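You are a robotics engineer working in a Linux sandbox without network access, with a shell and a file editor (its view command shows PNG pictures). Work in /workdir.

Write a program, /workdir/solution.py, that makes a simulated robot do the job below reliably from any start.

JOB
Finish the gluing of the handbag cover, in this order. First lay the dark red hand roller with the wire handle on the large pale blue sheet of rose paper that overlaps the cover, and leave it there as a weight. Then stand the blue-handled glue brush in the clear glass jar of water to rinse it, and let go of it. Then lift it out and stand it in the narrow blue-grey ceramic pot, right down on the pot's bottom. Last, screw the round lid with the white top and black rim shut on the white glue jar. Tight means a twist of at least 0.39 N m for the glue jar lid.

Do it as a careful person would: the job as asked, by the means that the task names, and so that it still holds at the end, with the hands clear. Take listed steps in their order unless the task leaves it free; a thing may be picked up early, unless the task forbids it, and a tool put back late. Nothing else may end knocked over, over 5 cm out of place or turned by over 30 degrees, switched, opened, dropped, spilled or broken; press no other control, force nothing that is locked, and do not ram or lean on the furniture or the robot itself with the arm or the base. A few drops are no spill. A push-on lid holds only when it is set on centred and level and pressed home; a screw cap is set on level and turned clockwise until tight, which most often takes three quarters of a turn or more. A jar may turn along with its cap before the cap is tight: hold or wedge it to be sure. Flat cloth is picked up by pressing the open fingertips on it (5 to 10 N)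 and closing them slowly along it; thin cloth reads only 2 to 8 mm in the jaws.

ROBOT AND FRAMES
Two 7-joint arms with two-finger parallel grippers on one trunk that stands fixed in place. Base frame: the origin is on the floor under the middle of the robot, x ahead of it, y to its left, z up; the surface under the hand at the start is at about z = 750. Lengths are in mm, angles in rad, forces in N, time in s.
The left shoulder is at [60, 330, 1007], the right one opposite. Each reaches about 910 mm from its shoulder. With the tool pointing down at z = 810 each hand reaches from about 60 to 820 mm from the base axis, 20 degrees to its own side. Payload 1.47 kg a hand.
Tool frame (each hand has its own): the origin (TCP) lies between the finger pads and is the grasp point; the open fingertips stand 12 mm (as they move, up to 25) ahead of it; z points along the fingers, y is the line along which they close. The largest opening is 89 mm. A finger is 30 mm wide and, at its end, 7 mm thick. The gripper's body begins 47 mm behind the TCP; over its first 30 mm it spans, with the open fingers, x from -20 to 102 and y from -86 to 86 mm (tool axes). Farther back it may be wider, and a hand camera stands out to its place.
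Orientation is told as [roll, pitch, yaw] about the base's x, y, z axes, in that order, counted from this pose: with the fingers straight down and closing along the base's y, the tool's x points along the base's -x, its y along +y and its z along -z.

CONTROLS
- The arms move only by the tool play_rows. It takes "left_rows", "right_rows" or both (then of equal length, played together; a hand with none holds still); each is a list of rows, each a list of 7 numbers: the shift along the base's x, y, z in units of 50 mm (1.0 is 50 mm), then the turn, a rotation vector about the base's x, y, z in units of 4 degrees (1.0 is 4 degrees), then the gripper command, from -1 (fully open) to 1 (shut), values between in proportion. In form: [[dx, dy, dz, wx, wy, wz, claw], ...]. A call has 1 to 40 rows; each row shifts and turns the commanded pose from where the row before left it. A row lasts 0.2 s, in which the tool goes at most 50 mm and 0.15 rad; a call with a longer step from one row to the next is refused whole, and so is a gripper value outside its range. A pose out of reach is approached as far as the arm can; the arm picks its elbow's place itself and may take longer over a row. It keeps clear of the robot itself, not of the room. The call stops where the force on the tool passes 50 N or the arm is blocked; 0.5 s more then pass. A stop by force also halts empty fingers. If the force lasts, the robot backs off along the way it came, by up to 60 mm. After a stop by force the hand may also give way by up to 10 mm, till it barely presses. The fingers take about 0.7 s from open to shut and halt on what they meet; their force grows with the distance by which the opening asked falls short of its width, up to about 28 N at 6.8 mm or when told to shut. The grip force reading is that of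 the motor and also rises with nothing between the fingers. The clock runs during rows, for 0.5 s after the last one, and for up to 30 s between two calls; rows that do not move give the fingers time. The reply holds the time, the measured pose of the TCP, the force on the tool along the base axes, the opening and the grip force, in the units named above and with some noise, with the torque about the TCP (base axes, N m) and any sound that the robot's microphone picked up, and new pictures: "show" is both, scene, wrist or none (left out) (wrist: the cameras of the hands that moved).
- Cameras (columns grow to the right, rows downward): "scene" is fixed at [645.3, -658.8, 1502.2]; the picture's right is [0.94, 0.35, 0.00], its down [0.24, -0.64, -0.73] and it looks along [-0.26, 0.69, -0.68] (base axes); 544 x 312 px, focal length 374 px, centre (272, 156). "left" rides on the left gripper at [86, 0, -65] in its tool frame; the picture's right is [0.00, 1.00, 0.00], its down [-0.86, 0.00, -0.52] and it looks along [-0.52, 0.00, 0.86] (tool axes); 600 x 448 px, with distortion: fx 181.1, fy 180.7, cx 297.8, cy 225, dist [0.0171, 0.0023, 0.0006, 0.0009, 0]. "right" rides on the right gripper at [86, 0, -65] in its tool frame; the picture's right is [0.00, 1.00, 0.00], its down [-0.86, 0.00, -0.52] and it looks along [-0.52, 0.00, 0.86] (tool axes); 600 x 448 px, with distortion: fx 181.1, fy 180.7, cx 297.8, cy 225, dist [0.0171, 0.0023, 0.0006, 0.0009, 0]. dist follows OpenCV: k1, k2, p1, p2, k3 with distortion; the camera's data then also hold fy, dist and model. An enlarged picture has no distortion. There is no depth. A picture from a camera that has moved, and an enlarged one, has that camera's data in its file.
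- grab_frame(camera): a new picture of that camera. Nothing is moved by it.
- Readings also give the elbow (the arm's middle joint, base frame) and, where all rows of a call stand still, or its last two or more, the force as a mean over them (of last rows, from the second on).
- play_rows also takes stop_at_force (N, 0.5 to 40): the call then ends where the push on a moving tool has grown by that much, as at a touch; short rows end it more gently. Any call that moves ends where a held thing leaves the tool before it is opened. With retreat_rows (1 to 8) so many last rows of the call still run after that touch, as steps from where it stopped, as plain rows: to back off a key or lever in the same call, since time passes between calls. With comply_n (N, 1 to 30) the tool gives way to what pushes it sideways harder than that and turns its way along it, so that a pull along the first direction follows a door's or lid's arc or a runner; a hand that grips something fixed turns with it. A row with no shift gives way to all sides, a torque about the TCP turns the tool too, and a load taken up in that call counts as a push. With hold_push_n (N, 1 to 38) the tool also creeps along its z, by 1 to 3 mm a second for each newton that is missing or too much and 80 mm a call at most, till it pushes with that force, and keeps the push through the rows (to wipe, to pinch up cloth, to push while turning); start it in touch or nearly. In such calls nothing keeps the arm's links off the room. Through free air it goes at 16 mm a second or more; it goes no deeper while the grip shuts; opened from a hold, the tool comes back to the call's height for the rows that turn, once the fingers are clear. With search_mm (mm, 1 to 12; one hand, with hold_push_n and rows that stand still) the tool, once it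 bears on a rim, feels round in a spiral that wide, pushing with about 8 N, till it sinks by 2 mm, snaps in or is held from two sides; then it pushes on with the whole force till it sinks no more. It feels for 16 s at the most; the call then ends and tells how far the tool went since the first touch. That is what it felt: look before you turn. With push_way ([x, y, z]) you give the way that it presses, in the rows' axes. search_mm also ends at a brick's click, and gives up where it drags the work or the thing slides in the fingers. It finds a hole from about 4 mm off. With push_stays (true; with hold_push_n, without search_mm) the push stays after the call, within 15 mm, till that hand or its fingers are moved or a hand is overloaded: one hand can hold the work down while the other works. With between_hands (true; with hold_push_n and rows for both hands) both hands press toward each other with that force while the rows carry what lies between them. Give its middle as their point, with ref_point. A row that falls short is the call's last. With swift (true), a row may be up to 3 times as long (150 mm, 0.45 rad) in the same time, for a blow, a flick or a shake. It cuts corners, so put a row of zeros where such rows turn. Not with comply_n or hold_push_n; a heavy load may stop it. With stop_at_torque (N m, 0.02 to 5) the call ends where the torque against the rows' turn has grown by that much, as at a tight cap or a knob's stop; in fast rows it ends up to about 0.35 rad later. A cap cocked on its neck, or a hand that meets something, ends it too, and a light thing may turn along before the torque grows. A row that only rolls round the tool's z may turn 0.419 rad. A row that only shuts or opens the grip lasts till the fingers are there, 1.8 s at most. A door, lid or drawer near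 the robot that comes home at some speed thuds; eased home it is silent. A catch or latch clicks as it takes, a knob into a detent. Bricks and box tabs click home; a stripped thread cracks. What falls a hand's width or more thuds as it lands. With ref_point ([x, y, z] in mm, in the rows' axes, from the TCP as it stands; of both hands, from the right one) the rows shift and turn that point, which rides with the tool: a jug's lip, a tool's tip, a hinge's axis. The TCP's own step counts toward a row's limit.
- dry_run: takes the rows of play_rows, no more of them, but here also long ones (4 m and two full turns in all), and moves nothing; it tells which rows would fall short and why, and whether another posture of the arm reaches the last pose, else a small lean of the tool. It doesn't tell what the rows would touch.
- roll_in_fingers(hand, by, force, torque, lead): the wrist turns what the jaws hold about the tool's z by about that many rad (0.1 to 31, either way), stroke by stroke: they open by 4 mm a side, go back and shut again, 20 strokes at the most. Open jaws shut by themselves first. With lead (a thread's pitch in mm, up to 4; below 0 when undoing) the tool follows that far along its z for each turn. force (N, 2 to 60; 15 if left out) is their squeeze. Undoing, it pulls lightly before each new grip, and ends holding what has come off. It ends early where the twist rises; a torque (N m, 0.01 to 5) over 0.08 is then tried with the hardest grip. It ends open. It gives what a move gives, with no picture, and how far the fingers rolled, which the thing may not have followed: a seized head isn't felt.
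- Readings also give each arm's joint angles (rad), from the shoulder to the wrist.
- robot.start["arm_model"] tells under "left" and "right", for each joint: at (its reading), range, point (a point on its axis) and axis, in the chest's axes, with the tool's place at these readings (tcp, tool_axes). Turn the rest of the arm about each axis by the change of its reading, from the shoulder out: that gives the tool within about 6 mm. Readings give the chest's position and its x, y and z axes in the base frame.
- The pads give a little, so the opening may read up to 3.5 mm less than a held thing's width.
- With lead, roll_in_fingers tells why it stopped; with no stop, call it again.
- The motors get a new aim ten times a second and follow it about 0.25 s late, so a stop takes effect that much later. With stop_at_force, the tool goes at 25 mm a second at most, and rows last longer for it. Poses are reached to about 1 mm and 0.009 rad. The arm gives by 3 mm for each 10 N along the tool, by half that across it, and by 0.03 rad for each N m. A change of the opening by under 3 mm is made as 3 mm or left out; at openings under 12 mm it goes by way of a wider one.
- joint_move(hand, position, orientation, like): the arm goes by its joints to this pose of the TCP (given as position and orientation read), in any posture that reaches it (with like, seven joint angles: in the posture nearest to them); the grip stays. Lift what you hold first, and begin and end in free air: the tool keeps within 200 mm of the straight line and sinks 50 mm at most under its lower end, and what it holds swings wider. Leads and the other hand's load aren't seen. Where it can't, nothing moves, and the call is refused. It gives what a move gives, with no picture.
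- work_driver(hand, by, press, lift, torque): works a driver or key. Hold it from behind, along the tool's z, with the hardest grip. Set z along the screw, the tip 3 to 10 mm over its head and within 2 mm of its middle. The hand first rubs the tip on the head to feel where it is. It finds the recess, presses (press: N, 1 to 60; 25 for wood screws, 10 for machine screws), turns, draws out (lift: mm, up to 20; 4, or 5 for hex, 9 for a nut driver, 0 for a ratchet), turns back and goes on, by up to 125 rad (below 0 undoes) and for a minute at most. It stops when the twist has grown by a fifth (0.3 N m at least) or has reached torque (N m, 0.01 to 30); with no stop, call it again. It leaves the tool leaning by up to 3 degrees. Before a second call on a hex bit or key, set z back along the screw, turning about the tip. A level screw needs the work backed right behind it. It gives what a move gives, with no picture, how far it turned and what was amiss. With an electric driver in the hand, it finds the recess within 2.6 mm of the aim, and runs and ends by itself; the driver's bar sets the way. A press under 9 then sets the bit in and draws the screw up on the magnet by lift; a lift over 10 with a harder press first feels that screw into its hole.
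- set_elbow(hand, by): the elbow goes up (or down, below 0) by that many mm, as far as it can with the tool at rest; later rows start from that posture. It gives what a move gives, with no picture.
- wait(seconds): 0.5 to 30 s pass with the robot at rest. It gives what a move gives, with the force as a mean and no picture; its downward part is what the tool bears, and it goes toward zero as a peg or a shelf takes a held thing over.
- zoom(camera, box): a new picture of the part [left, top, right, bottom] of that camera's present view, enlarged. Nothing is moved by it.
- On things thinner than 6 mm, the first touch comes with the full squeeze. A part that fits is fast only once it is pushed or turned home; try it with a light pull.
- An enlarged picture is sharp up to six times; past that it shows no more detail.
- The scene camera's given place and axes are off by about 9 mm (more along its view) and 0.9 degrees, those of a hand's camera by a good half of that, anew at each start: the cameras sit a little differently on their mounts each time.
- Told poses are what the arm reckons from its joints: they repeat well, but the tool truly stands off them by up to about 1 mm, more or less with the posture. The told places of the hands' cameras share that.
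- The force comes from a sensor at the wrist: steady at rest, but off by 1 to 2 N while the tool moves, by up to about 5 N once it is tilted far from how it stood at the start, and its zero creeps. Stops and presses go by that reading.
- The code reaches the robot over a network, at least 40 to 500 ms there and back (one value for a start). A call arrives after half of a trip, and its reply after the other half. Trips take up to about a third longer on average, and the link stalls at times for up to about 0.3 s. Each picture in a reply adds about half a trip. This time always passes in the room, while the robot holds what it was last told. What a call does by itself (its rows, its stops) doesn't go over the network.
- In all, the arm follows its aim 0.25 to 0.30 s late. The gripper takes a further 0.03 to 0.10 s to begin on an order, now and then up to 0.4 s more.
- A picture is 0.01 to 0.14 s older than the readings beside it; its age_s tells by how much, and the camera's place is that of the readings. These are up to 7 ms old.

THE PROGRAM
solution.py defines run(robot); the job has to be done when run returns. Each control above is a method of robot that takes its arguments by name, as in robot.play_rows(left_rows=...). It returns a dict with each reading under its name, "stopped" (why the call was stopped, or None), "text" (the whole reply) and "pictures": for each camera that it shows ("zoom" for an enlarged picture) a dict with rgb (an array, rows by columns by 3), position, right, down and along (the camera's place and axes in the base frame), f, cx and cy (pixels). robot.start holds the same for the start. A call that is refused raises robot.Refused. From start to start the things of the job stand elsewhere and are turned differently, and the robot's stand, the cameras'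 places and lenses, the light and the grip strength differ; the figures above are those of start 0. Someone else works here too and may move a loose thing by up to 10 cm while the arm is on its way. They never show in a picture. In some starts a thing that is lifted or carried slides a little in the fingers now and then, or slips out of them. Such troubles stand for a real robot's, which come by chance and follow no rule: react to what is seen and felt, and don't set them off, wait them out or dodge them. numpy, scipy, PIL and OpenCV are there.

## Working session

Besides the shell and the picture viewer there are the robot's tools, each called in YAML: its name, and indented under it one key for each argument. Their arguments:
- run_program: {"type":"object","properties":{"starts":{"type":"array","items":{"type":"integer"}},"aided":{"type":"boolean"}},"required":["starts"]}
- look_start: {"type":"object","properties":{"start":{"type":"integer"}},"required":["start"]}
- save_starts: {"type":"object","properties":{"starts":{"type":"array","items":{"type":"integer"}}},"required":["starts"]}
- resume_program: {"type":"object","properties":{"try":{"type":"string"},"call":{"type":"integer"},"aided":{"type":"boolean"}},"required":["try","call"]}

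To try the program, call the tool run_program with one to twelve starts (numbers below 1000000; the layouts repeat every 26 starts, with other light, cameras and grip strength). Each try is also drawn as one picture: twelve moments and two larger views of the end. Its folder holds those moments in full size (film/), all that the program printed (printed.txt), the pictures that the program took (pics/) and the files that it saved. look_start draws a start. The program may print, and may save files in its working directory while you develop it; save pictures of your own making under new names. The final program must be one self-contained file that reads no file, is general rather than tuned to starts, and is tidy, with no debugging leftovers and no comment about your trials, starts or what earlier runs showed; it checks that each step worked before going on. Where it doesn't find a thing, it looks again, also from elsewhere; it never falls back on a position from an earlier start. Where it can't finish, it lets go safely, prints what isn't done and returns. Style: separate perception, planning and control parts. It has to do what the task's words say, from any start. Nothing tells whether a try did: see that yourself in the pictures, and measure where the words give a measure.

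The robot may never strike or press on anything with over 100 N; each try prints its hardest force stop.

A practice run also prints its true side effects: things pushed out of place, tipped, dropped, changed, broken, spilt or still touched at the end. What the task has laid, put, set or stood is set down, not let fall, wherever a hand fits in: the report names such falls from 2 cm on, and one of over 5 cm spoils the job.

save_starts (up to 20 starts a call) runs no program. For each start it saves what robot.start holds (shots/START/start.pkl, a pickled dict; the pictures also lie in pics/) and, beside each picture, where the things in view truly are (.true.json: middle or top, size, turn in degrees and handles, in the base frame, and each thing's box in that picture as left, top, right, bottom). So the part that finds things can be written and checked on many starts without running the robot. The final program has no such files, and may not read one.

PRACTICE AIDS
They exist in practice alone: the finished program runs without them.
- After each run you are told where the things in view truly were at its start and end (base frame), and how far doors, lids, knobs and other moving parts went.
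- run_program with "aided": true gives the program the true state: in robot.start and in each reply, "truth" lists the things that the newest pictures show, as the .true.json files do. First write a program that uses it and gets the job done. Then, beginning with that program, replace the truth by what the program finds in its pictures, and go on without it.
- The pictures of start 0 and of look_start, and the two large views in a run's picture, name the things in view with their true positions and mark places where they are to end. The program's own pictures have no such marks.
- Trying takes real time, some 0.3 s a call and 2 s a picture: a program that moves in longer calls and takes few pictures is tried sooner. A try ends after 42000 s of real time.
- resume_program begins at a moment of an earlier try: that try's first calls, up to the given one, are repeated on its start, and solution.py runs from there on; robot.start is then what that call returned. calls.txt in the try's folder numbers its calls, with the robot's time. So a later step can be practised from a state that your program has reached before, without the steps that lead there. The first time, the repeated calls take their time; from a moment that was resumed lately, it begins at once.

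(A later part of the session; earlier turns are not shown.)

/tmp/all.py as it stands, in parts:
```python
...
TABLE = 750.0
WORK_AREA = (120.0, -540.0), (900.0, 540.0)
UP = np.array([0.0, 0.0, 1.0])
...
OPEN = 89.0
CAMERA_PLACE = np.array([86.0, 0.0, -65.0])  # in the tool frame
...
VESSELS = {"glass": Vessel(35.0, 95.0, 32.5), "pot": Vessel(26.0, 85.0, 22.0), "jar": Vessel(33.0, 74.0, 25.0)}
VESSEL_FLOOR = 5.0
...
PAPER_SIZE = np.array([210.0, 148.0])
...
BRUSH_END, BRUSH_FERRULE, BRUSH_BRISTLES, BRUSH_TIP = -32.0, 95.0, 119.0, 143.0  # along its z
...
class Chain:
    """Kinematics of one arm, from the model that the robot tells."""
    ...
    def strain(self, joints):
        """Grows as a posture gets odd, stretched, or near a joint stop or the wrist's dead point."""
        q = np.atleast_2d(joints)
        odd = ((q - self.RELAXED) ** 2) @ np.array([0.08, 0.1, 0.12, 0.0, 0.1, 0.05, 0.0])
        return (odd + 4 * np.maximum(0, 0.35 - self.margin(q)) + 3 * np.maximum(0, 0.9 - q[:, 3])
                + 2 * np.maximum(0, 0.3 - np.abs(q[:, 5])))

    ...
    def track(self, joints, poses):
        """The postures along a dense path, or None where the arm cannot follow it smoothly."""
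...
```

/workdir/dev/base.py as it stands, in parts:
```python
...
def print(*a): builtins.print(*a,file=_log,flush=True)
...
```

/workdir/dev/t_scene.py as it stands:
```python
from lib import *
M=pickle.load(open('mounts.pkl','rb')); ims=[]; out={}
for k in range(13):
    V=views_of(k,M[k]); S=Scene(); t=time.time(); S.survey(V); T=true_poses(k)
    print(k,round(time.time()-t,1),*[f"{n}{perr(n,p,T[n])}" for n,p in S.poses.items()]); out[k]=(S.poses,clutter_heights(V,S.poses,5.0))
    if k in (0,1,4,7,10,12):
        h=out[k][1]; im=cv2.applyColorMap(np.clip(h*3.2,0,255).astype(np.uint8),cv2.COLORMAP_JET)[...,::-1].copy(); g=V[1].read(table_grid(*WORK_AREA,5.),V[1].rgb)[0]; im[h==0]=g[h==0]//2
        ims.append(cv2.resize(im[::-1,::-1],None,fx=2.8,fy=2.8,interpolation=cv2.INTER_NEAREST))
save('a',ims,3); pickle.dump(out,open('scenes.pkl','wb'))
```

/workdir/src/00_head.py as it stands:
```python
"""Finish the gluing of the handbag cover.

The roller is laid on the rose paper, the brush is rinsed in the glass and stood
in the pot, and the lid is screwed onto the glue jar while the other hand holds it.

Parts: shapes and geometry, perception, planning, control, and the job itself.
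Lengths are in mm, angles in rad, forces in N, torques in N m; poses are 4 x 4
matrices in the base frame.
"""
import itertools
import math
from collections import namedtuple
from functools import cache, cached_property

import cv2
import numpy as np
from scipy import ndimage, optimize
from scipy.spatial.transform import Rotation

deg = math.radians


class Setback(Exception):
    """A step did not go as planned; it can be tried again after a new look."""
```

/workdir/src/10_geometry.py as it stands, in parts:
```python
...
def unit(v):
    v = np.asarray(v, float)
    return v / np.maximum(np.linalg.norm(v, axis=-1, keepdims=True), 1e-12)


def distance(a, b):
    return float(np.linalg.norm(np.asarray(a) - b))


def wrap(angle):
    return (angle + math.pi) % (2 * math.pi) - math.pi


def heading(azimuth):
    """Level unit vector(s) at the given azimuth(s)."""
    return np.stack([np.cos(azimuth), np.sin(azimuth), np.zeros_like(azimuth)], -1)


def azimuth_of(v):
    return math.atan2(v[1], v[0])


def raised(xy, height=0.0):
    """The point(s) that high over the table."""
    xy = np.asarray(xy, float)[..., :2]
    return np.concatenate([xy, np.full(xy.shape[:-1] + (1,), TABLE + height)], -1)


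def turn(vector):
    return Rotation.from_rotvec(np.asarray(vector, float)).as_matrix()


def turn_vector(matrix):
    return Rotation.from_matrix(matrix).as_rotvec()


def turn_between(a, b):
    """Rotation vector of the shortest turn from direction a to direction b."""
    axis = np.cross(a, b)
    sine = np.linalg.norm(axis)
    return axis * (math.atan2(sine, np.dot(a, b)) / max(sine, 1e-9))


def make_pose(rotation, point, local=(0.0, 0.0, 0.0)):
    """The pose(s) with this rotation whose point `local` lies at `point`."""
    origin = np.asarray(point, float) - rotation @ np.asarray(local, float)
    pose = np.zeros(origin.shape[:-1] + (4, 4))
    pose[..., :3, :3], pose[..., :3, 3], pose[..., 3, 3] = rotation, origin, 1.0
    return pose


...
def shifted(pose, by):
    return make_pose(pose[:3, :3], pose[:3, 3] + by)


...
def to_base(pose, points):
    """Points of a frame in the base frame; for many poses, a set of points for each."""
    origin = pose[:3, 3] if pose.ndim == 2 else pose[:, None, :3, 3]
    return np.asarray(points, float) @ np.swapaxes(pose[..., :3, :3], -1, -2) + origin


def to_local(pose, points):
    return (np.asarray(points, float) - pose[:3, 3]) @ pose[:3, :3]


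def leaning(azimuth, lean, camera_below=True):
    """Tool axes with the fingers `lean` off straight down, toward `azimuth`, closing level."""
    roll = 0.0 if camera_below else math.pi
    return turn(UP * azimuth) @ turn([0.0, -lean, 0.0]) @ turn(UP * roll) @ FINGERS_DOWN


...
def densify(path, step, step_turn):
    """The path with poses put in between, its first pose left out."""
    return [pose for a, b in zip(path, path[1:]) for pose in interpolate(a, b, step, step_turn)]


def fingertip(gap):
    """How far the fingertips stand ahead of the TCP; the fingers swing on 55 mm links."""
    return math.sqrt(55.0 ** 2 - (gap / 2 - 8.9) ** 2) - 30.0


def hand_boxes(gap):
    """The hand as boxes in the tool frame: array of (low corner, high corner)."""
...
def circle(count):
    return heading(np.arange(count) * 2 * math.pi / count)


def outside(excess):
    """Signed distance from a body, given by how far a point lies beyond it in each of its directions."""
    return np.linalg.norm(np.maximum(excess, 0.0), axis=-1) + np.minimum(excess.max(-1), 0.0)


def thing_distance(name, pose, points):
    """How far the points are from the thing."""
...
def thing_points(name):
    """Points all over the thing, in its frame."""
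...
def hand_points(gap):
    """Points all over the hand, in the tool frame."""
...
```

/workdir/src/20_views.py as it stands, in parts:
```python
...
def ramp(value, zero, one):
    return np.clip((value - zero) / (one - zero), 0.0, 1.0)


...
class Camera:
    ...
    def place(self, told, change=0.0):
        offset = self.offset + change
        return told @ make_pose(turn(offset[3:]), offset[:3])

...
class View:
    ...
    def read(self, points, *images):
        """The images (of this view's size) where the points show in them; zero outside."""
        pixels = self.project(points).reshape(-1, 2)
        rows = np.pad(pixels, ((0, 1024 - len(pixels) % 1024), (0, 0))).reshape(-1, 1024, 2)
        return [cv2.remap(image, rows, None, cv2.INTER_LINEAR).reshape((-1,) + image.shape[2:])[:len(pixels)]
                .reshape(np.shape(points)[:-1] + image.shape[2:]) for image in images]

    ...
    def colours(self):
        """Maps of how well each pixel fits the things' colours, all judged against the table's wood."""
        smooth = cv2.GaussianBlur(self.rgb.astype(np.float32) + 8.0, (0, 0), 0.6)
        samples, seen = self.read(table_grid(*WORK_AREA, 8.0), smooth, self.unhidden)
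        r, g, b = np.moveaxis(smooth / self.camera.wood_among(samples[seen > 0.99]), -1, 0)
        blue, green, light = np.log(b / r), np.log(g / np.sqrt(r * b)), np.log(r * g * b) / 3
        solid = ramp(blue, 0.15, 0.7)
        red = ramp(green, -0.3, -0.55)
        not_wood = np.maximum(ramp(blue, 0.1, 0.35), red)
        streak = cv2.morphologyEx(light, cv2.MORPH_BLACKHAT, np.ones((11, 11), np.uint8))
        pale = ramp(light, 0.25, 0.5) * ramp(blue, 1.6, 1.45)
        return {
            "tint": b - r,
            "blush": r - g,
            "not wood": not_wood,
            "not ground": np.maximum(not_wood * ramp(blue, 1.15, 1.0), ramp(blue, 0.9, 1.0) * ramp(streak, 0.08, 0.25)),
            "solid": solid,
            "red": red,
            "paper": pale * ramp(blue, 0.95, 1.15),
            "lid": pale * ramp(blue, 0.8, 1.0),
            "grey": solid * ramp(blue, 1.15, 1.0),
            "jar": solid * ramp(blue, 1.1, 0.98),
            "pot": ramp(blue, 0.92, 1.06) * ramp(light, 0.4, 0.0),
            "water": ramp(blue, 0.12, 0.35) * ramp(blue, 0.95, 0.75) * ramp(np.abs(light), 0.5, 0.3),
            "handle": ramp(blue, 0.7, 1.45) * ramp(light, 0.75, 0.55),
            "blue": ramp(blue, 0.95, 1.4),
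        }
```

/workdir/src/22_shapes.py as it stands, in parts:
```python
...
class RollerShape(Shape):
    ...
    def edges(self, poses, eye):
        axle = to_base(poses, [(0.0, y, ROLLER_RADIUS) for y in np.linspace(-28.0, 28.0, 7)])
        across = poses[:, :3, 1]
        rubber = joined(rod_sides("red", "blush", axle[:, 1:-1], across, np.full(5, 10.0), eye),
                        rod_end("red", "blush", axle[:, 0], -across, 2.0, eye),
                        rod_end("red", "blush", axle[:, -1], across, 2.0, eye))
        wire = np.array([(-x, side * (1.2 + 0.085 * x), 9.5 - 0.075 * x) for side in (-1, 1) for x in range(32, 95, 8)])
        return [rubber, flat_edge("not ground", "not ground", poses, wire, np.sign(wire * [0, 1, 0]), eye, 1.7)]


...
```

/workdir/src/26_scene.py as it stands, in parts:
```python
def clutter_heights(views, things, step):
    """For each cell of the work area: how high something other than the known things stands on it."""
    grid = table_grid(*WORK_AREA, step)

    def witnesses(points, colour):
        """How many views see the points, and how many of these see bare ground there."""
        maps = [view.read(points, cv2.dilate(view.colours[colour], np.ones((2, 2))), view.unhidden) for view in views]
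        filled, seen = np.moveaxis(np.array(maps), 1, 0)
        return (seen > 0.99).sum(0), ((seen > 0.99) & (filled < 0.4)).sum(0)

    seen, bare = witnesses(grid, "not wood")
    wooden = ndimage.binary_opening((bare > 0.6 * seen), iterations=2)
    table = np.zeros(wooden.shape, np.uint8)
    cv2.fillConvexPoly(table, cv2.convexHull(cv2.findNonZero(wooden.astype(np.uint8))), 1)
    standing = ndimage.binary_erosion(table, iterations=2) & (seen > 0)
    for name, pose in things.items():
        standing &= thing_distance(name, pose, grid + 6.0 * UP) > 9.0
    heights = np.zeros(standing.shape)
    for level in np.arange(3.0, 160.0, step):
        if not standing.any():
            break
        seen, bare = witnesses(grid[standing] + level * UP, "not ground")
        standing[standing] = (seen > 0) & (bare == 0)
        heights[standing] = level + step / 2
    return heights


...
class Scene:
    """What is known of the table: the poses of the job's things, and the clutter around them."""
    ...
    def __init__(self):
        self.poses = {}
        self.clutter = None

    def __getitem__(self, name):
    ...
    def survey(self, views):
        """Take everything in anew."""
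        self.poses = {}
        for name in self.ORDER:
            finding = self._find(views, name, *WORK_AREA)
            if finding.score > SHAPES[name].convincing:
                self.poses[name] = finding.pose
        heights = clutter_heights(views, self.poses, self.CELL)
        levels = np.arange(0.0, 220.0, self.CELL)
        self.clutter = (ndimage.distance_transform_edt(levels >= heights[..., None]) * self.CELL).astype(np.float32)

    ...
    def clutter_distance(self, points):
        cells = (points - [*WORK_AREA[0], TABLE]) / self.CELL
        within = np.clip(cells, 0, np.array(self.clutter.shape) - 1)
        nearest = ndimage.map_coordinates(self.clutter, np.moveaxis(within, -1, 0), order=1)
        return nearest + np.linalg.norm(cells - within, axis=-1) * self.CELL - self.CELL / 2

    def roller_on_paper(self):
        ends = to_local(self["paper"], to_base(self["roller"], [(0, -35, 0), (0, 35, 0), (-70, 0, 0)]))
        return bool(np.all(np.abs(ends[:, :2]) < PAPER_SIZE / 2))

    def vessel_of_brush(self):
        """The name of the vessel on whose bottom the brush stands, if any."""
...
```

View /workdir/v/a.png

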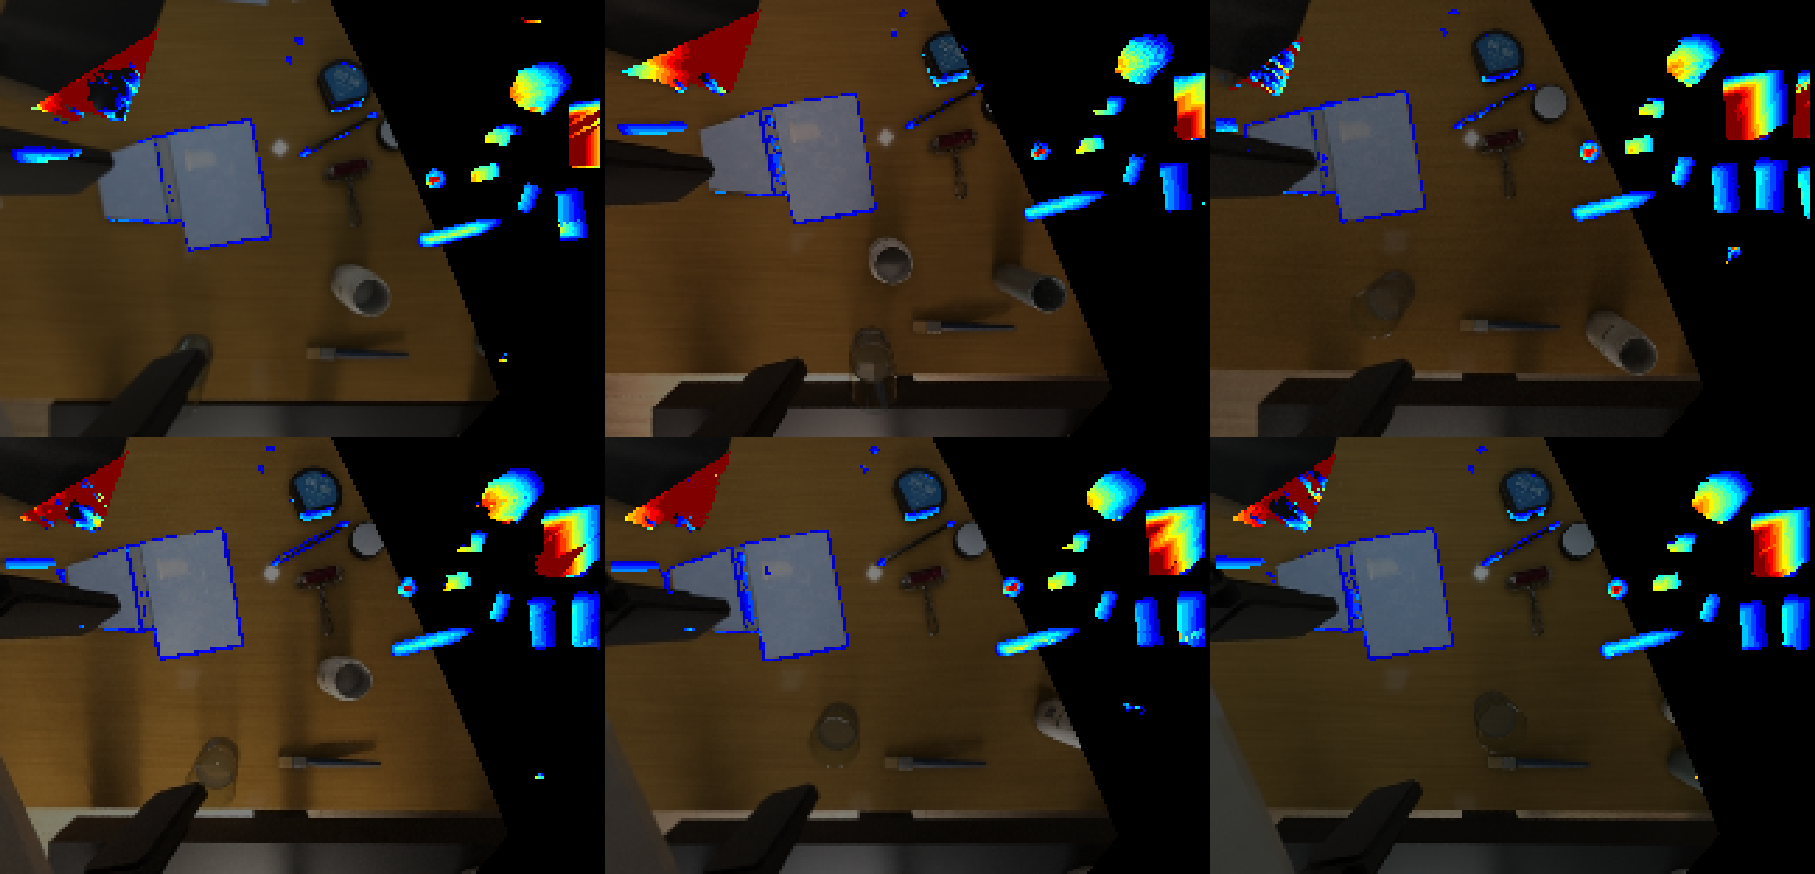

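```bash
cd /workdir; python3 - <<'EOF'
p='/workdir/src/20_views.py'; s=open(p).read()
s=s.replace('''            "not ground": np.maximum(not_wood * ramp(blue, 1.15, 1.0), ramp(blue, 0.9, 1.0) * ramp(streak, 0.08, 0.25)),
''','''            "clutter": not_wood * (1.0 - paper),
            "wire": np.maximum(not_wood * ramp(blue, 1.15, 1.0), ramp(blue, 0.9, 1.0) * ramp(streak, 0.08, 0.25)),
''').replace('''        return {
            "tint"''','''        paper = pale * ramp(blue, 0.95, 1.15)
        return {
            "tint"''').replace('"paper": pale * ramp(blue, 0.95, 1.15),','"paper": paper,')
open(p,'w').write(s)
p='/workdir/src/22_shapes.py'; s=open(p).read()
s=s.replace('"not ground", "not ground"','"wire", "wire"'); open(p,'w').write(s)
p='/workdir/src/26_scene.py'; s=open(p).read()
s=s.replace('"not ground"','"clutter"'); open(p,'w').write(s)
EOF
cat > src/32_routes.py <<'EOF'
# An arm at one moment; a thing in its hand, with its pose in the tool frame; and a way through some
# poses, with the joint angles at its start, the arm at its end, and what speaks against it.
Stance = namedtuple("Stance", "chain pose joints gap")
Load = namedtuple("Load", "name pose")
Route = namedtuple("Route", "path joints end cost")

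TRAVEL_HEIGHT = TABLE + 320.0  # the empty hand goes by its joints only up here


class Room:
    """What an arm has to keep clear of: the table, what is on it but the `spared` things, the other arm."""

    def __init__(self, scene, other, spared=()):
        self.scene, self.other = scene, other
        self.things = {name: pose for name, pose in scene.poses.items() if name not in spared}
        self.other_balls = other.chain.balls(other.joints)
        self.other_boxes = hand_boxes(other.gap)

    def clearance(self, points, radii=0.0):
        """The least distance between the balls (or points) and the obstacles, the table left aside."""
        points = points.reshape(-1, 3)
        radii = np.resize(radii, len(points))
        low = points[:, 2] - radii < TABLE + 230.0
        gaps = [self.scene.clutter_distance(points[low]) - radii[low]]
        for name, pose in self.things.items():
            near = low & (np.abs(points[:, :2] - pose[:2, 3]).max(1) - radii < (90.0 if name in VESSELS else 190.0))
            gaps.append(thing_distance(name, pose, points[near]) - radii[near])
        local = to_local(self.other.pose, points)
        near = np.linalg.norm(local + 90.0 * UP, axis=1) - radii < 200.0
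        excess = np.abs(local[near, None] - self.other_boxes.mean(1)) - np.ptp(self.other_boxes, axis=1) / 2
        gaps.append(outside(excess).min(1) - radii[near])
        some = slice(None, None, 1 if radii.any() else 5)
        gaps.append((cdist(points[some], self.other_balls[:, :3]) - self.other_balls[:, 3]).min(1) - radii[some])
        return np.concatenate(gaps).min()

    def hand_clearance(self, poses, gap):
        """The same for the hand in these poses; only its fingers may come down to the table."""
        local = hand_points(round(gap))
        points = to_base(poses, local)
        return min(self.clearance(points), 2.0 * (points[:, local[:, 2] < -30.0, 2].min() - TABLE - 3.0))

    def load_clearance(self, poses, load):
        return self.clearance(to_base(poses @ load.pose, thing_points(load.name)))


def crowding(clearance, least=2.0):
    """The cost of coming this near to something."""
    return math.inf if clearance < least else 2.5 * max(0.0, 1.0 - clearance / 30.0) ** 2


def sampled(path):
    return np.array([path[0], *densify(path, 25.0, 0.16)])


def follow(room, stance, path, cost=0.0):
    """The route of the arm from its stance along the path; None if it cannot go that way."""
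    if cost == math.inf:
        return None
    chain = stance.chain
    postures = chain.track(stance.joints, densify([stance.pose, *path], 45.0, 0.25))
    if postures is None:
        return None
    balls = np.vstack([chain.balls(joints)[5:] for joints in postures[::-2]])
    cost += crowding(room.clearance(balls[:, :3], balls[:, 3]) / 2) + chain.strain(postures).max()
    return Route(path, stance.joints, stance._replace(pose=path[-1], joints=postures[-1]), cost) if cost < math.inf else None


def overhead(chain, pose):
    """A pose at travel height from which the hand can come down to this one."""
    wrist = to_base(pose, -247.0 * UP)
    out = (wrist - chain.shoulder) * [1.0, 1.0, 0.0]
    inward = unit(out) * (np.clip(np.linalg.norm(out), 230.0, 500.0) - np.linalg.norm(out))
    return shifted(pose, inward + UP * max(0.0, TRAVEL_HEIGHT - pose[2, 3]))


def ways_down(room, chain, path, gap):
    """The routes from overhead along the path, one for each posture that can take it."""
    path = [overhead(chain, path[0]), *path]
    cost = crowding(room.hand_clearance(path[-1][None], gap))
    postures = chain.postures(path[-1]) if cost < math.inf else []
    cost = crowding(room.hand_clearance(sampled(path), gap)) if postures else math.inf
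    routes = []
    for joints in postures[:3]:
        end = Stance(chain, path[-1], joints, gap)
        back = follow(room, end, path[-2::-1], cost)
        if back:
            routes.append(Route(path, back.end.joints, end, max(back.cost, cost + chain.strain(joints)[0])))
    return routes


def way_out(room, stance, back):
    """The path on which the empty hand leaves for travel height, at first along `back`."""
    routes = []
    for length, rise in itertools.product((110.0, 60.0, 25.0), (0.0, 70.0)):
        path = [shifted(stance.pose, length * back), shifted(stance.pose, length * back + rise * UP)]
        path.append(overhead(stance.chain, path[-1]))
        routes.append(follow(room, stance, path, crowding(room.hand_clearance(sampled(path), stance.gap), -30.0)
                             + (110.0 - length) / 150.0))
    routes = [route for route in routes if route]
    return min(routes, key=lambda route: route.cost).path if routes else [shifted(stance.pose, 110.0 * back)]


def swings(start, goal):
    """Ways to turn from one pose to another, tilting evenly while swinging about the upright either way round."""
    change = Rotation.from_matrix(goal[:3, :3] @ start[:3, :3].T).as_quat()
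    yaw = wrap(2 * math.atan2(change[2], change[3]))
    tilt = turn_vector(turn(-yaw * UP) @ goal[:3, :3] @ start[:3, :3].T)
    shares = np.linspace(0.0, 1.0, 7)[:, None]
    places = start[:3, 3] + shares * (goal[:3, 3] - start[:3, 3])
    for swing in [yaw] + [yaw - math.copysign(2 * math.pi, yaw)] * int(abs(yaw) > deg(100)):
        yield abs(swing), list(make_pose(turn(shares * swing * UP) @ turn(shares * tilt) @ start[:3, :3], places))


def way_across(room, stance, load, arrival, lifts=(25.0, 55.0, 95.0, 140.0, 200.0)):
    """The route that carries the load, as low as is safe, to the first pose of `arrival`, and goes on along that."""
    start, goal = stance.pose, arrival[0]
    arriving = room.hand_clearance(sampled(arrival), stance.gap)
    best = None
    for lift in lifts if crowding(arriving) < math.inf else ():
        up = shifted(start, lift * UP)
        over = shifted(goal, max(0.0, up[2, 3] - goal[2, 3]) * UP)
        for swing, across in swings(up, over):
            poses = sampled([*across, goal])
            lowest = to_base(poses @ load.pose, thing_points(load.name))[..., 2].min() - TABLE
            clearance = min(room.load_clearance(poses, load), room.hand_clearance(poses, stance.gap), 8.0 * lowest)
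            cost = 2.0 * crowding(clearance, 6.0) + crowding(arriving) + lift / 250.0 + 0.1 * swing
            if best is None or cost < best.cost:
                route = follow(room, stance, [*across, *arrival], cost)
                best = route if route and (best is None or route.cost < best.cost) else best
        if clearance > 25.0:
            break
    return best


def cheapest(options, routes_of, patience=6):
    """The (option, route) of least cost. Options begin with a cost of their own, and are tried in that order."""
    best, least, found = None, math.inf, 0
    for option in sorted(options, key=lambda option: option[0]):
        if option[0] >= least or found >= patience:
            break
        routes = [route for route in routes_of(option) if route]
        found += bool(routes)
        for route in routes:
            if option[0] + route.cost < least:
                least = option[0] + route.cost
                best = option, route._replace(cost=least)
    return best


EOF
cat > src/34_plans.py <<'EOF'
# A way to take a thing: the pose of the tool, the direction in which it backs off, the opening before.
Grip = namedtuple("Grip", "cost side pose back opening")
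# A place for a held thing: its pose there, and the shifts from there through which it arrives.
Goal = namedtuple("Goal", "cost pose arrival")

WIDTHS = {"roller": 11.5, "brush": 8.8, "lid": 61.0, "jar": 64.5}  # what the jaws read when they hold it
FAR, NEAR = 120.0, 55.0  # from where the hand looks at a thing that it is about to take
CLEAR_OF_TABLE = 1.2
HOLDER_LEAN, TURNER_LEAN, STROKE = deg(65), deg(22), deg(25)
LID_SEATED = 67.0  # how high the lid's underside is when it rests on the start of the thread


def over_table(rotation, gap, point, across):
    """The pose in which the fingertips just clear the table, with `point` between the pads at x = `across`."""
    lowest = -15.0 * abs(rotation[2, 0]) + fingertip(gap) * rotation[2, 2]
    ahead = (point[2] - TABLE - CLEAR_OF_TABLE + lowest - rotation[2, 0] * across) / rotation[2, 2]
    return make_pose(rotation, point, (across, 0.0, ahead))


def tool_azimuth(pose):
    """Where a tool that closes level, with its camera below, leans toward."""
    return azimuth_of(np.cross(pose[:3, 1], UP))


def awkwardness(chain, pose):
    """A guess, without kinematics, at how hard the pose is to reach."""
    wrist = to_base(pose, -247.0 * UP) - chain.shoulder
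    out = np.linalg.norm(wrist[:2])
    facing = unit(wrist * [1.0, 1.0, 0.0]) @ pose[:3, 2]
    return (max(0.0, np.linalg.norm(wrist) - 560.0) / 150.0 + max(0.0, 260.0 - out) / 150.0
            + 0.8 * max(0.0, 0.3 - facing))


def held_pose(name, thing, tool):
    """Where the thing will be in the tool frame once the pads have centred it, and lined it up."""
    pose = np.linalg.inv(tool) @ thing
    if name == "brush":
        pose[:3, :3] = turn([0.0, math.atan2(pose[0, 2], pose[2, 2]), 0.0])
    pose[1, 3] = 0.0
    return pose


def holder_pose(foot, azimuth):
    """The hand takes the jar's body from the side, with its camera on top."""
    return make_pose(leaning(azimuth, HOLDER_LEAN, camera_below=False), raised(foot, 29.0), (0.0, 0.0, 12.0))


def turner_pose(foot, azimuth, height=0.0):
    """The hand holds a lid that is `height` over the table, leaning clear of the hand that holds the jar."""
    grip = over_table(leaning(azimuth, TURNER_LEAN), WIDTHS["lid"], raised(foot, 8.0), 7.0)
    return shifted(grip, height * UP)


def lid_arrival(azimuth):
    """The lid comes in from the turning hand's side, under the other hand's camera."""
    return [55.0 * UP - 60.0 * heading(azimuth), 20.0 * UP - 15.0 * heading(azimuth), 17.0 * UP]


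class Planner:
    """Chooses hands, grips and routes for the scene as it is known; `stances()` tells where the arms are."""

    def __init__(self, scene, stances):
        self.scene, self.stances = scene, stances

    def room(self, side, *spared):
        return Room(self.scene, self.stances()[other_side(side)], spared)

    def chain(self, side):
        return self.stances()[side].chain

    def take(self, name, grips, sequel=None):
        """The best grip and the route to it. `sequel(side, stance, load)` is the route that has to follow."""
        rooms = {side: self.room(side, name) for side in SIDES}

        def routes_of(grip):
            path = [shifted(grip.pose, length * grip.back) for length in (FAR, 0.0)]
            load = Load(name, held_pose(name, self.scene[name], grip.pose))
            for route in ways_down(rooms[grip.side], self.chain(grip.side), path, grip.opening):
                then = sequel(grip.side, route.end._replace(gap=WIDTHS[name]), load) if sequel else route._replace(cost=0.0)
                yield then and route._replace(cost=route.cost + then.cost)

        ranked = [grip._replace(cost=grip.cost + awkwardness(self.chain(grip.side), grip.pose)) for grip in grips]
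        return self._required(cheapest(ranked, routes_of), f"to take the {name}")

    def bring(self, side, stance, load, goals, patience=6):
        """The best goal and the route to it, or None."""
        room = self.room(side, load.name)
        release = np.linalg.inv(load.pose)

        def routes_of(goal):
            arrival = [shifted(goal.pose @ release, shift) for shift in (*goal.arrival, 0.0)]
            return [way_across(room, stance, load, arrival)] if stance.chain.postures(arrival[-1]) else []

        ranked = [goal._replace(cost=goal.cost + awkwardness(stance.chain, goal.pose @ release)) for goal in goals]
        return cheapest(ranked, routes_of, patience)

    def deliver(self, side, load, goals):
        return self._required(self.bring(side, self.stances()[side], load, goals), f"to carry the {load.name}")

    def then_to(self, goals):
        """A sequel for `take`: the thing has to get to one of the goals."""
        return lambda side, stance, load: (self.bring(side, stance, load, goals, patience=2) or (None, None))[1]

    @staticmethod
    def _required(choice, purpose):
        if choice is None:
            raise Setback(f"there is no free way {purpose}")
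        return choice

    # The roller

    def roller_grips(self):
        """From above, on the two wires of the handle, close behind the roller."""
        point = to_base(self.scene["roller"], (-39.0, 0.0, 6.5))
        azimuth = azimuth_of(self.scene["roller"][:3, 0])
        return [Grip(0.6 * abs(lean) + 0.3 * (flip == 0.0), side,
                     over_table(leaning(azimuth + flip, lean), WIDTHS["roller"], point, 18.0 * lean), UP, 34.0)
                for side in SIDES for flip in (0.0, math.pi) for lean in (0.0, deg(20), -deg(20))]

    def roller_goals(self):
        """On the middle of the paper, and along it, with as little turning as may be."""
        now, along = (azimuth_of(self.scene[name][:3, 0]) for name in ("roller", "paper"))
        return [Goal(0.3 * abs(wrap(along + angle - now)) + 0.5 * abs(math.sin(angle)),
                     make_pose(turn(UP * (along + angle)), self.scene.place("paper") + UP, (-35.0, 0.0, 0.0)), [60.0 * UP])
                for angle in np.arange(0.0, 2 * math.pi, deg(30))]

    # The brush

    def brush_grips(self):
        """Near the handle's end, slanting toward the bristles, which the camera then has in view."""
        brush = self.scene["brush"]
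        if self.scene.vessel_of_brush():
            poses = [(slant, brush @ make_pose(turn(UP * roll) @ turn([0.0, -slant, 0.0]), np.zeros(3), (0.0, 0.0, 12.0)))
                     for slant in (deg(45), deg(30), deg(60)) for roll in np.arange(0.0, 2 * math.pi, deg(20))]
            return [Grip(0.8 * abs(slant - deg(45)) + 0.6 * abs(pose[2, 1]), side, pose, -pose[:3, 2], 44.0)
                    for slant, pose in poses if pose[2, 2] < -0.2 for side in SIDES]
        azimuth = azimuth_of(brush[:3, 2])
        return [Grip(0.6 * (deg(45) - lean), side, over_table(leaning(azimuth, lean, camera_below=False), WIDTHS["brush"],
                                                              brush[:3, 3], -11.0 * lean), UP, 32.0)
                for lean in (deg(45), deg(30), deg(15), 0.0) for side in SIDES]

    def brush_goals(self, vessel):
        """On the vessel's bottom, leaning away from the hand, as it will when let go; in the pot, not toward the jar."""
        foot = self.scene.place(vessel)
        lean, aside = (deg(17), 9.0) if vessel == "glass" else (deg(6), 4.0)
        to_jar = self.scene.poses.get("jar", np.eye(4))[:3, 3] - foot
        in_the_way = 0.4 * (vessel == "pot" and np.linalg.norm(to_jar) < 180.0)
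        return [Goal(in_the_way * (1.0 + unit(to_jar) @ heading(azimuth)),
                     make_pose(leaning(azimuth, -lean), foot + VESSEL_FLOOR * UP - aside * heading(azimuth), BRUSH_TIP * UP),
                     [(VESSELS[vessel].height + 25.0) * UP])
                for azimuth in np.arange(0.0, 2 * math.pi, deg(20))]

    def brush_upright(self, tool, load):
        """The pose of the tool that has the brush upright in the middle of its vessel, just off the bottom."""
        brush = tool @ load.pose
        rotation = turn(turn_between(brush[:3, 2], -UP)) @ brush[:3, :3]
        tip = self.scene.place(self.scene.vessel_of_brush()) + (VESSEL_FLOOR + 12.0) * UP
        return make_pose(rotation, tip, BRUSH_TIP * UP) @ np.linalg.inv(load.pose)

    def brush_out_then_to(self, goals):
        """A sequel for `take`: the brush is drawn out of its vessel, and then has to get to one of the goals."""
        def sequel(side, stance, load):
            upright = self.brush_upright(stance.pose, load)
            path = [upright, shifted(upright, VESSELS[self.scene.vessel_of_brush()].height * UP)]
            room = self.room(side, "brush")
            out = follow(room, stance, path, crowding(room.hand_clearance(sampled(path), stance.gap)))
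            then = out and self.then_to(goals)(side, out.end, load)
            return then and then._replace(cost=then.cost + 0.5 * out.cost)
        return sequel

    # The jar and its lid

    def jar_grips(self, side):
        return [Grip(0.0, side, holder_pose(self.scene.place("jar"), azimuth), UP, OPEN)
                for azimuth in np.arange(0.0, 2 * math.pi, deg(15))]

    def lid_grips(self, side):
        return [Grip(0.0, side, turner_pose(self.scene.place("lid"), azimuth), UP, 78.0)
                for azimuth in np.arange(0.0, 2 * math.pi, deg(12))]

    def turning_room(self, holder):
        return Room(self.scene, holder, ("jar", "lid"))

    def turnings(self, side, holder, foot):
        """The routes on which this hand comes in opposite the holding hand and makes a stroke on the lid."""
        azimuth = tool_azimuth(holder.pose)
        stroke = [turner_pose(foot, azimuth + angle, LID_SEATED) for angle in np.linspace(STROKE, -STROKE, 5)]
        path = [shifted(stroke[0], shift) for shift in lid_arrival(azimuth)] + stroke
        return ways_down(self.turning_room(holder), self.chain(side), path, 72.0)

    def workplaces(self):
        """Choices of the holding hand and its pose for the screwing, where the jar stands or else nearby."""
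        home = self.scene.place("jar")
        spots = [home] + [home + length * way for length in (45.0, 90.0, 140.0, 200.0) for way in circle(10)]
        spots = [spot for spot in spots if spot is home or self.scene.has_room_for_jar(spot)]
        options = []
        for side, spot, azimuth in itertools.product(SIDES, spots, np.arange(0.0, 2 * math.pi, deg(15))):
            turner, pose = self.chain(other_side(side)), holder_pose(spot, azimuth)
            lid_reach = distance(self.scene.place("lid")[:2], turner.shoulder[:2])
            cost = (distance(spot, home) / 200.0 + 0.8 * (spot is not home) + max(0.0, lid_reach - 700.0) / 30.0
                    + awkwardness(self.chain(side), pose) + awkwardness(turner, turner_pose(spot, azimuth + math.pi, LID_SEATED))
                    + 0.7 * (1.0 + SIDES[side] * math.sin(azimuth)))
            options.append((cost, side, pose, spot))
        return options

    def workplace(self):
        """The holding hand, and the jar's place and that hand's pose while the lid is screwed on."""
        rooms = {side: self.room(side, "jar") for side in SIDES}

        def routes_of(option):
            _, side, pose, spot = option
            for holding in ways_down(rooms[side], self.chain(side), [shifted(pose, FAR * UP), pose], OPEN)[:1]:
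                for turning in self.turnings(other_side(side), holding.end._replace(gap=WIDTHS["jar"]), spot):
                    yield holding._replace(cost=holding.cost + turning.cost)

        (_, side, pose, spot), _ = self._required(cheapest(self.workplaces(), routes_of, 25), "for both hands to the jar")
        return side, pose, spot

    def lid_goals(self, holder):
        """On the jar's neck, where the first stroke begins."""
        azimuth = tool_azimuth(holder.pose)
        pose = make_pose(turn(UP * (azimuth + STROKE)), self.scene.place("jar") + LID_SEATED * UP)
        return [Goal(0.0, pose, lid_arrival(azimuth))]


def other_side(side):
    return "left" if side == "right" else "right"


def parking_pose(side):
    """High up beside the table, with the camera facing it."""
    return make_pose(leaning(-SIDES[side] * deg(55), deg(20)), [270.0, SIDES[side] * 520.0, TABLE + 370.0])


def survey_poses(side):
    """Three looks at the hand's half of the table, from sides far enough apart to calibrate its camera."""
    poses = []
    for azimuth, lean, back in ((0.0, 0.0, 170.0), (115.0, -18.0, 90.0), (225.0, 8.0, 200.0)):
        azimuth = SIDES[side] * deg(azimuth)
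        eye = raised([470.0, SIDES[side] * 170.0], 380.0) - back * heading(azimuth)
        poses.append(make_pose(leaning(azimuth, deg(lean)), eye, CAMERA_PLACE))
    return poses


EOF
python3 - <<'EOF'
p='/workdir/src/00_head.py'; s=open(p).read()
s=s.replace("from scipy import ndimage, optimize\n","from scipy import ndimage\nfrom scipy.spatial.distance import cdist\n"); open(p,'w').write(s)
p='/workdir/src/26_scene.py'; s=open(p).read()
s=s.replace('''def clutter_heights(views, things, step):
    """For each cell of the work area: how high something other than the known things stands on it."""''','''def map_table(views, things, step):
    """For each cell of the work area: how far it is from the table's edge, and how high clutter stands on it."""''')
s=s.replace('''    standing = ndimage.binary_erosion(table, iterations=2) & (seen > 0)
''','''    inland = ndimage.distance_transform_edt(table) * step
    standing = (inland > 10.0) & (seen > 0)
''').replace("    return heights\n","    return inland, heights\n")
s=s.replace('''        heights = clutter_heights(views, self.poses, self.CELL)
        levels''','''        self.set_table(*map_table(views, self.poses, self.CELL))

    def set_table(self, inland, heights):
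        self.inland = inland
        levels''').replace("        self.clutter = None\n","        self.inland = self.clutter = None\n")
s=s.replace('''    def roller_on_paper(self):''','''    def has_room_for_jar(self, spot):
        """Whether the spot is bare table, well away from the edge and from everything else."""
        cell = (spot[:2, None] - np.reshape(WORK_AREA[0], (2, 1))) / self.CELL
        gaps = [thing_distance(name, pose, spot + 5.0 * UP) for name, pose in self.poses.items() if name != "jar"]
        return (ndimage.map_coordinates(self.inland, cell, order=1)[0] > 60.0
                and min(self.clutter_distance(spot[None])[0], *gaps) > 50.0
                and np.any(np.abs(to_local(self["paper"], spot)[:2]) > PAPER_SIZE / 2 + 40.0))

    def roller_on_paper(self):''')
open(p,'w').write(s)
p='/workdir/dev/t_scene.py'; s=open(p).read()
s=s.replace("out[k]=(S.poses,clutter_heights(V,S.poses,5.0))","out[k]=(S.poses,*map_table(V,S.poses,5.0))").replace("h=out[k][1]","h=out[k][2]"); open(p,'w').write(s)
EOF
cat > dev/t_plan.py <<'EOF'
from lib import *
SC=pickle.load(open('scenes.pkl','rb')); st=pickle.load(open('/workdir/shots/0/start.pkl','rb'))
CH={s:Chain(st,s) for s in SIDES}
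PARK={s:Stance(CH[s],parking_pose(s),CH[s].postures(parking_pose(s))[0],OPEN) for s in SIDES}
def desc(p): return f"az{math.degrees(azimuth_of(p[:3,2])):.0f}/{math.degrees(math.acos(min(1,-p[2,2]))):.0f}"
def simulate(S,verbose=True):
    ST=dict(PARK); P=Planner(S,lambda:ST); out=[]; t=[time.time()]
    def note(x): t.append(time.time()); out.append(f"{x} ({t[-1]-t[-2]:.0f}s)")
    def move(name,grips,goals,sequel):
        g,r=P.take(name,grips,sequel); load=Load(name,held_pose(name,S[name],g.pose)); ST[g.side]=r.end._replace(gap=WIDTHS[name])
        if name=='brush' and S.vessel_of_brush():
            u=P.brush_upright(g.pose,load); ST[g.side]=follow(P.room(g.side,'brush'),ST[g.side],[u,shifted(u,95*UP)]).end
        goal,r2=P.deliver(g.side,load,goals); S.poses[name]=goal.pose
        note(f"{name} {g.side[0]} {desc(g.pose)} {r.cost:.1f} > {desc(r2.path[-1])} +{r2.path[0][2,3]-ST[g.side].pose[2,3]:.0f} {r2.cost:.1f}")
        ST[g.side]=PARK[g.side]; return goal,r2,g
    def fall(v,goal,lean,aside):
        az=tool_azimuth(goal.pose); S.poses['brush']=make_pose(leaning(az,-lean),S.place(v)+8*UP-aside*heading(az),BRUSH_TIP*UP)
    try:
        G=P.roller_goals(); move('roller',P.roller_grips(),G,P.then_to(G))
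        G=P.brush_goals('glass'); goal,_,_=move('brush',P.brush_grips(),G,P.then_to(G)); fall('glass',goal,deg(31),24)
        G=P.brush_goals('pot'); goal,_,_=move('brush',P.brush_grips(),G,P.brush_out_then_to(G)); fall('pot',goal,deg(21),14)
        side,pose,spot=P.workplace(); d=distance(spot,S.place('jar')); note(f"work {side[0]} {desc(pose)} d{d:.0f}")
        if d>1:
            G=[Goal(0,pose@held_pose('jar',S['jar'],pose)*0+make_pose(np.eye(3),spot),[8*UP])]
            def seq(sd,stance,load): return P.then_to([Goal(0,pose@load.pose,[8*UP])])(sd,stance,load)
            g,r=P.take('jar',P.jar_grips(side),seq); load=Load('jar',held_pose('jar',S['jar'],g.pose)); ST[side]=r.end._replace(gap=64.5)
            goal,r2=P.deliver(side,load,[Goal(0,pose@load.pose,[8*UP])]); ST[side]=r2.end; S.poses['jar']=make_pose(np.eye(3),spot); note(f"jar {desc(g.pose)} {r.cost:.1f}")
        else:
            g,r=P.take('jar',[Grip(0,side,pose,UP,OPEN)]); ST[side]=r.end._replace(gap=64.5)
        T=other_side(side); azt=tool_azimuth(ST[side].pose)
        def goals(load): return [Goal(0,turner_pose(S.place('jar'),azt+STROKE,LID_SEATED)@load.pose,lid_arrival(azt))]
        g,r=P.take('lid',P.lid_grips(T),lambda sd,stance,load:P.then_to(goals(load))(sd,stance,load)); load=Load('lid',held_pose('lid',S['lid'],g.pose)); ST[T]=r.end._replace(gap=61)
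        goal,r2=P.deliver(T,load,goals(load)); note(f"lid {desc(g.pose)} {r.cost:.1f} +{r2.path[0][2,3]-ST[T].pose[2,3]:.0f} {r2.cost:.1f} q7={r2.end.joints[6]:.1f}")
    except Setback as e: note('FAIL '+str(e))
    return ' | '.join(out)
def scene(k):
    S=Scene(); S.poses=dict(SC[k][0]); S.set_table(*SC[k][1:]); return S
if __name__=='__main__':
    for k in map(int,sys.argv[1:]): print(k,simulate(scene(k)),flush=True)
EOF
cd dev; python3 t_scene.py >/dev/null; (python3 t_plan.py 0 1 2 3 4 5 6 > /tmp/a.txt 2>&1 & python3 t_plan.py 7 8 9 10 11 12 > /tmp/b.txt 2>&1; wait); cat /tmp/a.txt /tmp/b.txt
```

```text
0 roller l az9/20 1.1 > az10/20 +55 0.5 (1s) | brush r az0/0 2.8 > az20/70 +200 1.5 (13s) | brush r az20/14 1.6 > az-100/39 +25 1.0 (3s) | work l az-90/65 d0 (2s) | FAIL there is no free way to take the lid (1s)
1 roller l az12/20 1.2 > az10/20 +25 0.3 (1s) | FAIL there is no free way to take the brush (0s)
2 roller l az13/20 1.1 > az10/20 +25 0.4 (1s) | brush r az0/0 2.8 > az20/70 +140 1.5 (12s) | brush l az70/18 2.8 > az-40/39 +25 1.1 (2s) | work l az-90/65 d0 (2s) | FAIL there is no free way to take the lid (1s)
3 roller l az12/20 1.1 > az9/20 +25 0.5 (1s) | brush r az0/0 2.8 > az20/70 +200 1.5 (14s) | brush r az20/14 1.3 > az-80/39 +25 0.8 (3s) | work l az-90/65 d45 (3s) | jar az-135/65 2.5 (1s) | FAIL there is no free way to take the lid (1s)
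4 roller l az10/20 0.9 > az9/20 +55 0.5 (2s) | brush r az0/0 2.3 > az20/70 +200 1.5 (8s) | brush r az20/29 1.5 > az-40/54 +25 0.7 (3s) | work l az-45/65 d0 (2s) | FAIL there is no free way to take the lid (1s)
5 roller l az9/20 0.9 > az10/20 +25 0.5 (2s) | brush r az90/15 2.4 > az40/55 +140 1.5 (8s) | brush l az90/18 1.5 > az-40/39 +25 0.6 (3s) | work l az-60/65 d0 (3s) | FAIL there is no free way to take the lid (1s)
6 roller l az10/20 1.1 > az10/20 +25 0.3 (1s) | brush r az90/15 1.9 > az20/55 +200 1.4 (11s) | brush l az54/32 2.2 > az-40/54 +25 1.1 (4s) | work l az-60/65 d0 (2s) | FAIL there is no free way to take the lid (1s)
7 roller l az13/20 1.2 > az10/20 +55 0.5 (1s) | brush r az89/30 2.0 > az20/41 +200 1.4 (9s) | brush r az20/14 1.4 > az-100/39 +25 0.9 (2s) | work l az-90/65 d0 (2s) | FAIL there is no free way to take the lid (1s)
8 roller l az12/20 1.2 > az9/20 +25 0.3 (1s) | brush r az0/0 2.3 > az20/70 +200 1.5 (10s) | brush l az20/14 0.8 > az0/39 +25 0.3 (1s) | work l az-75/65 d0 (2s) | FAIL there is no free way to take the lid (1s)
9 roller l az14/20 1.3 > az10/20 +55 0.3 (2s) | brush l az0/0 2.1 > az-40/70 +200 1.3 (13s) | brush l az-40/29 1.7 > az-80/54 +25 1.1 (6s) | work l az-45/65 d0 (3s) | FAIL there is no free way to take the lid (1s)
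10 roller l az13/20 1.1 > az10/20 +25 0.4 (1s) | brush r az90/30 1.9 > az20/41 +200 1.4 (12s) | brush r az20/14 1.0 > az-60/39 +25 0.6 (3s) | work l az-60/65 d45 (3s) | jar az-60/65 0.9 (1s) | FAIL there is no free way to take the lid (1s)
11 roller l az13/20 1.1 > az10/20 +25 0.4 (1s) | brush r az0/0 3.2 > az20/70 +140 1.5 (8s) | brush r az20/29 1.3 > az0/54 +25 0.6 (2s) | work l az-45/65 d45 (2s) | jar az-90/65 2.0 (1s) | FAIL there is no free way to take the lid (1s)
12 roller l az11/20 1.1 > az9/20 +55 0.5 (2s) | brush r az90/30 1.9 > az0/40 +200 1.3 (8s) | brush l az0/14 1.5 > az-40/39 +25 1.1 (3s) | work l az-60/65 d90 (3s) | jar az-90/65 4.1 (0s) | FAIL there is no free way to take the lid (1s)
```

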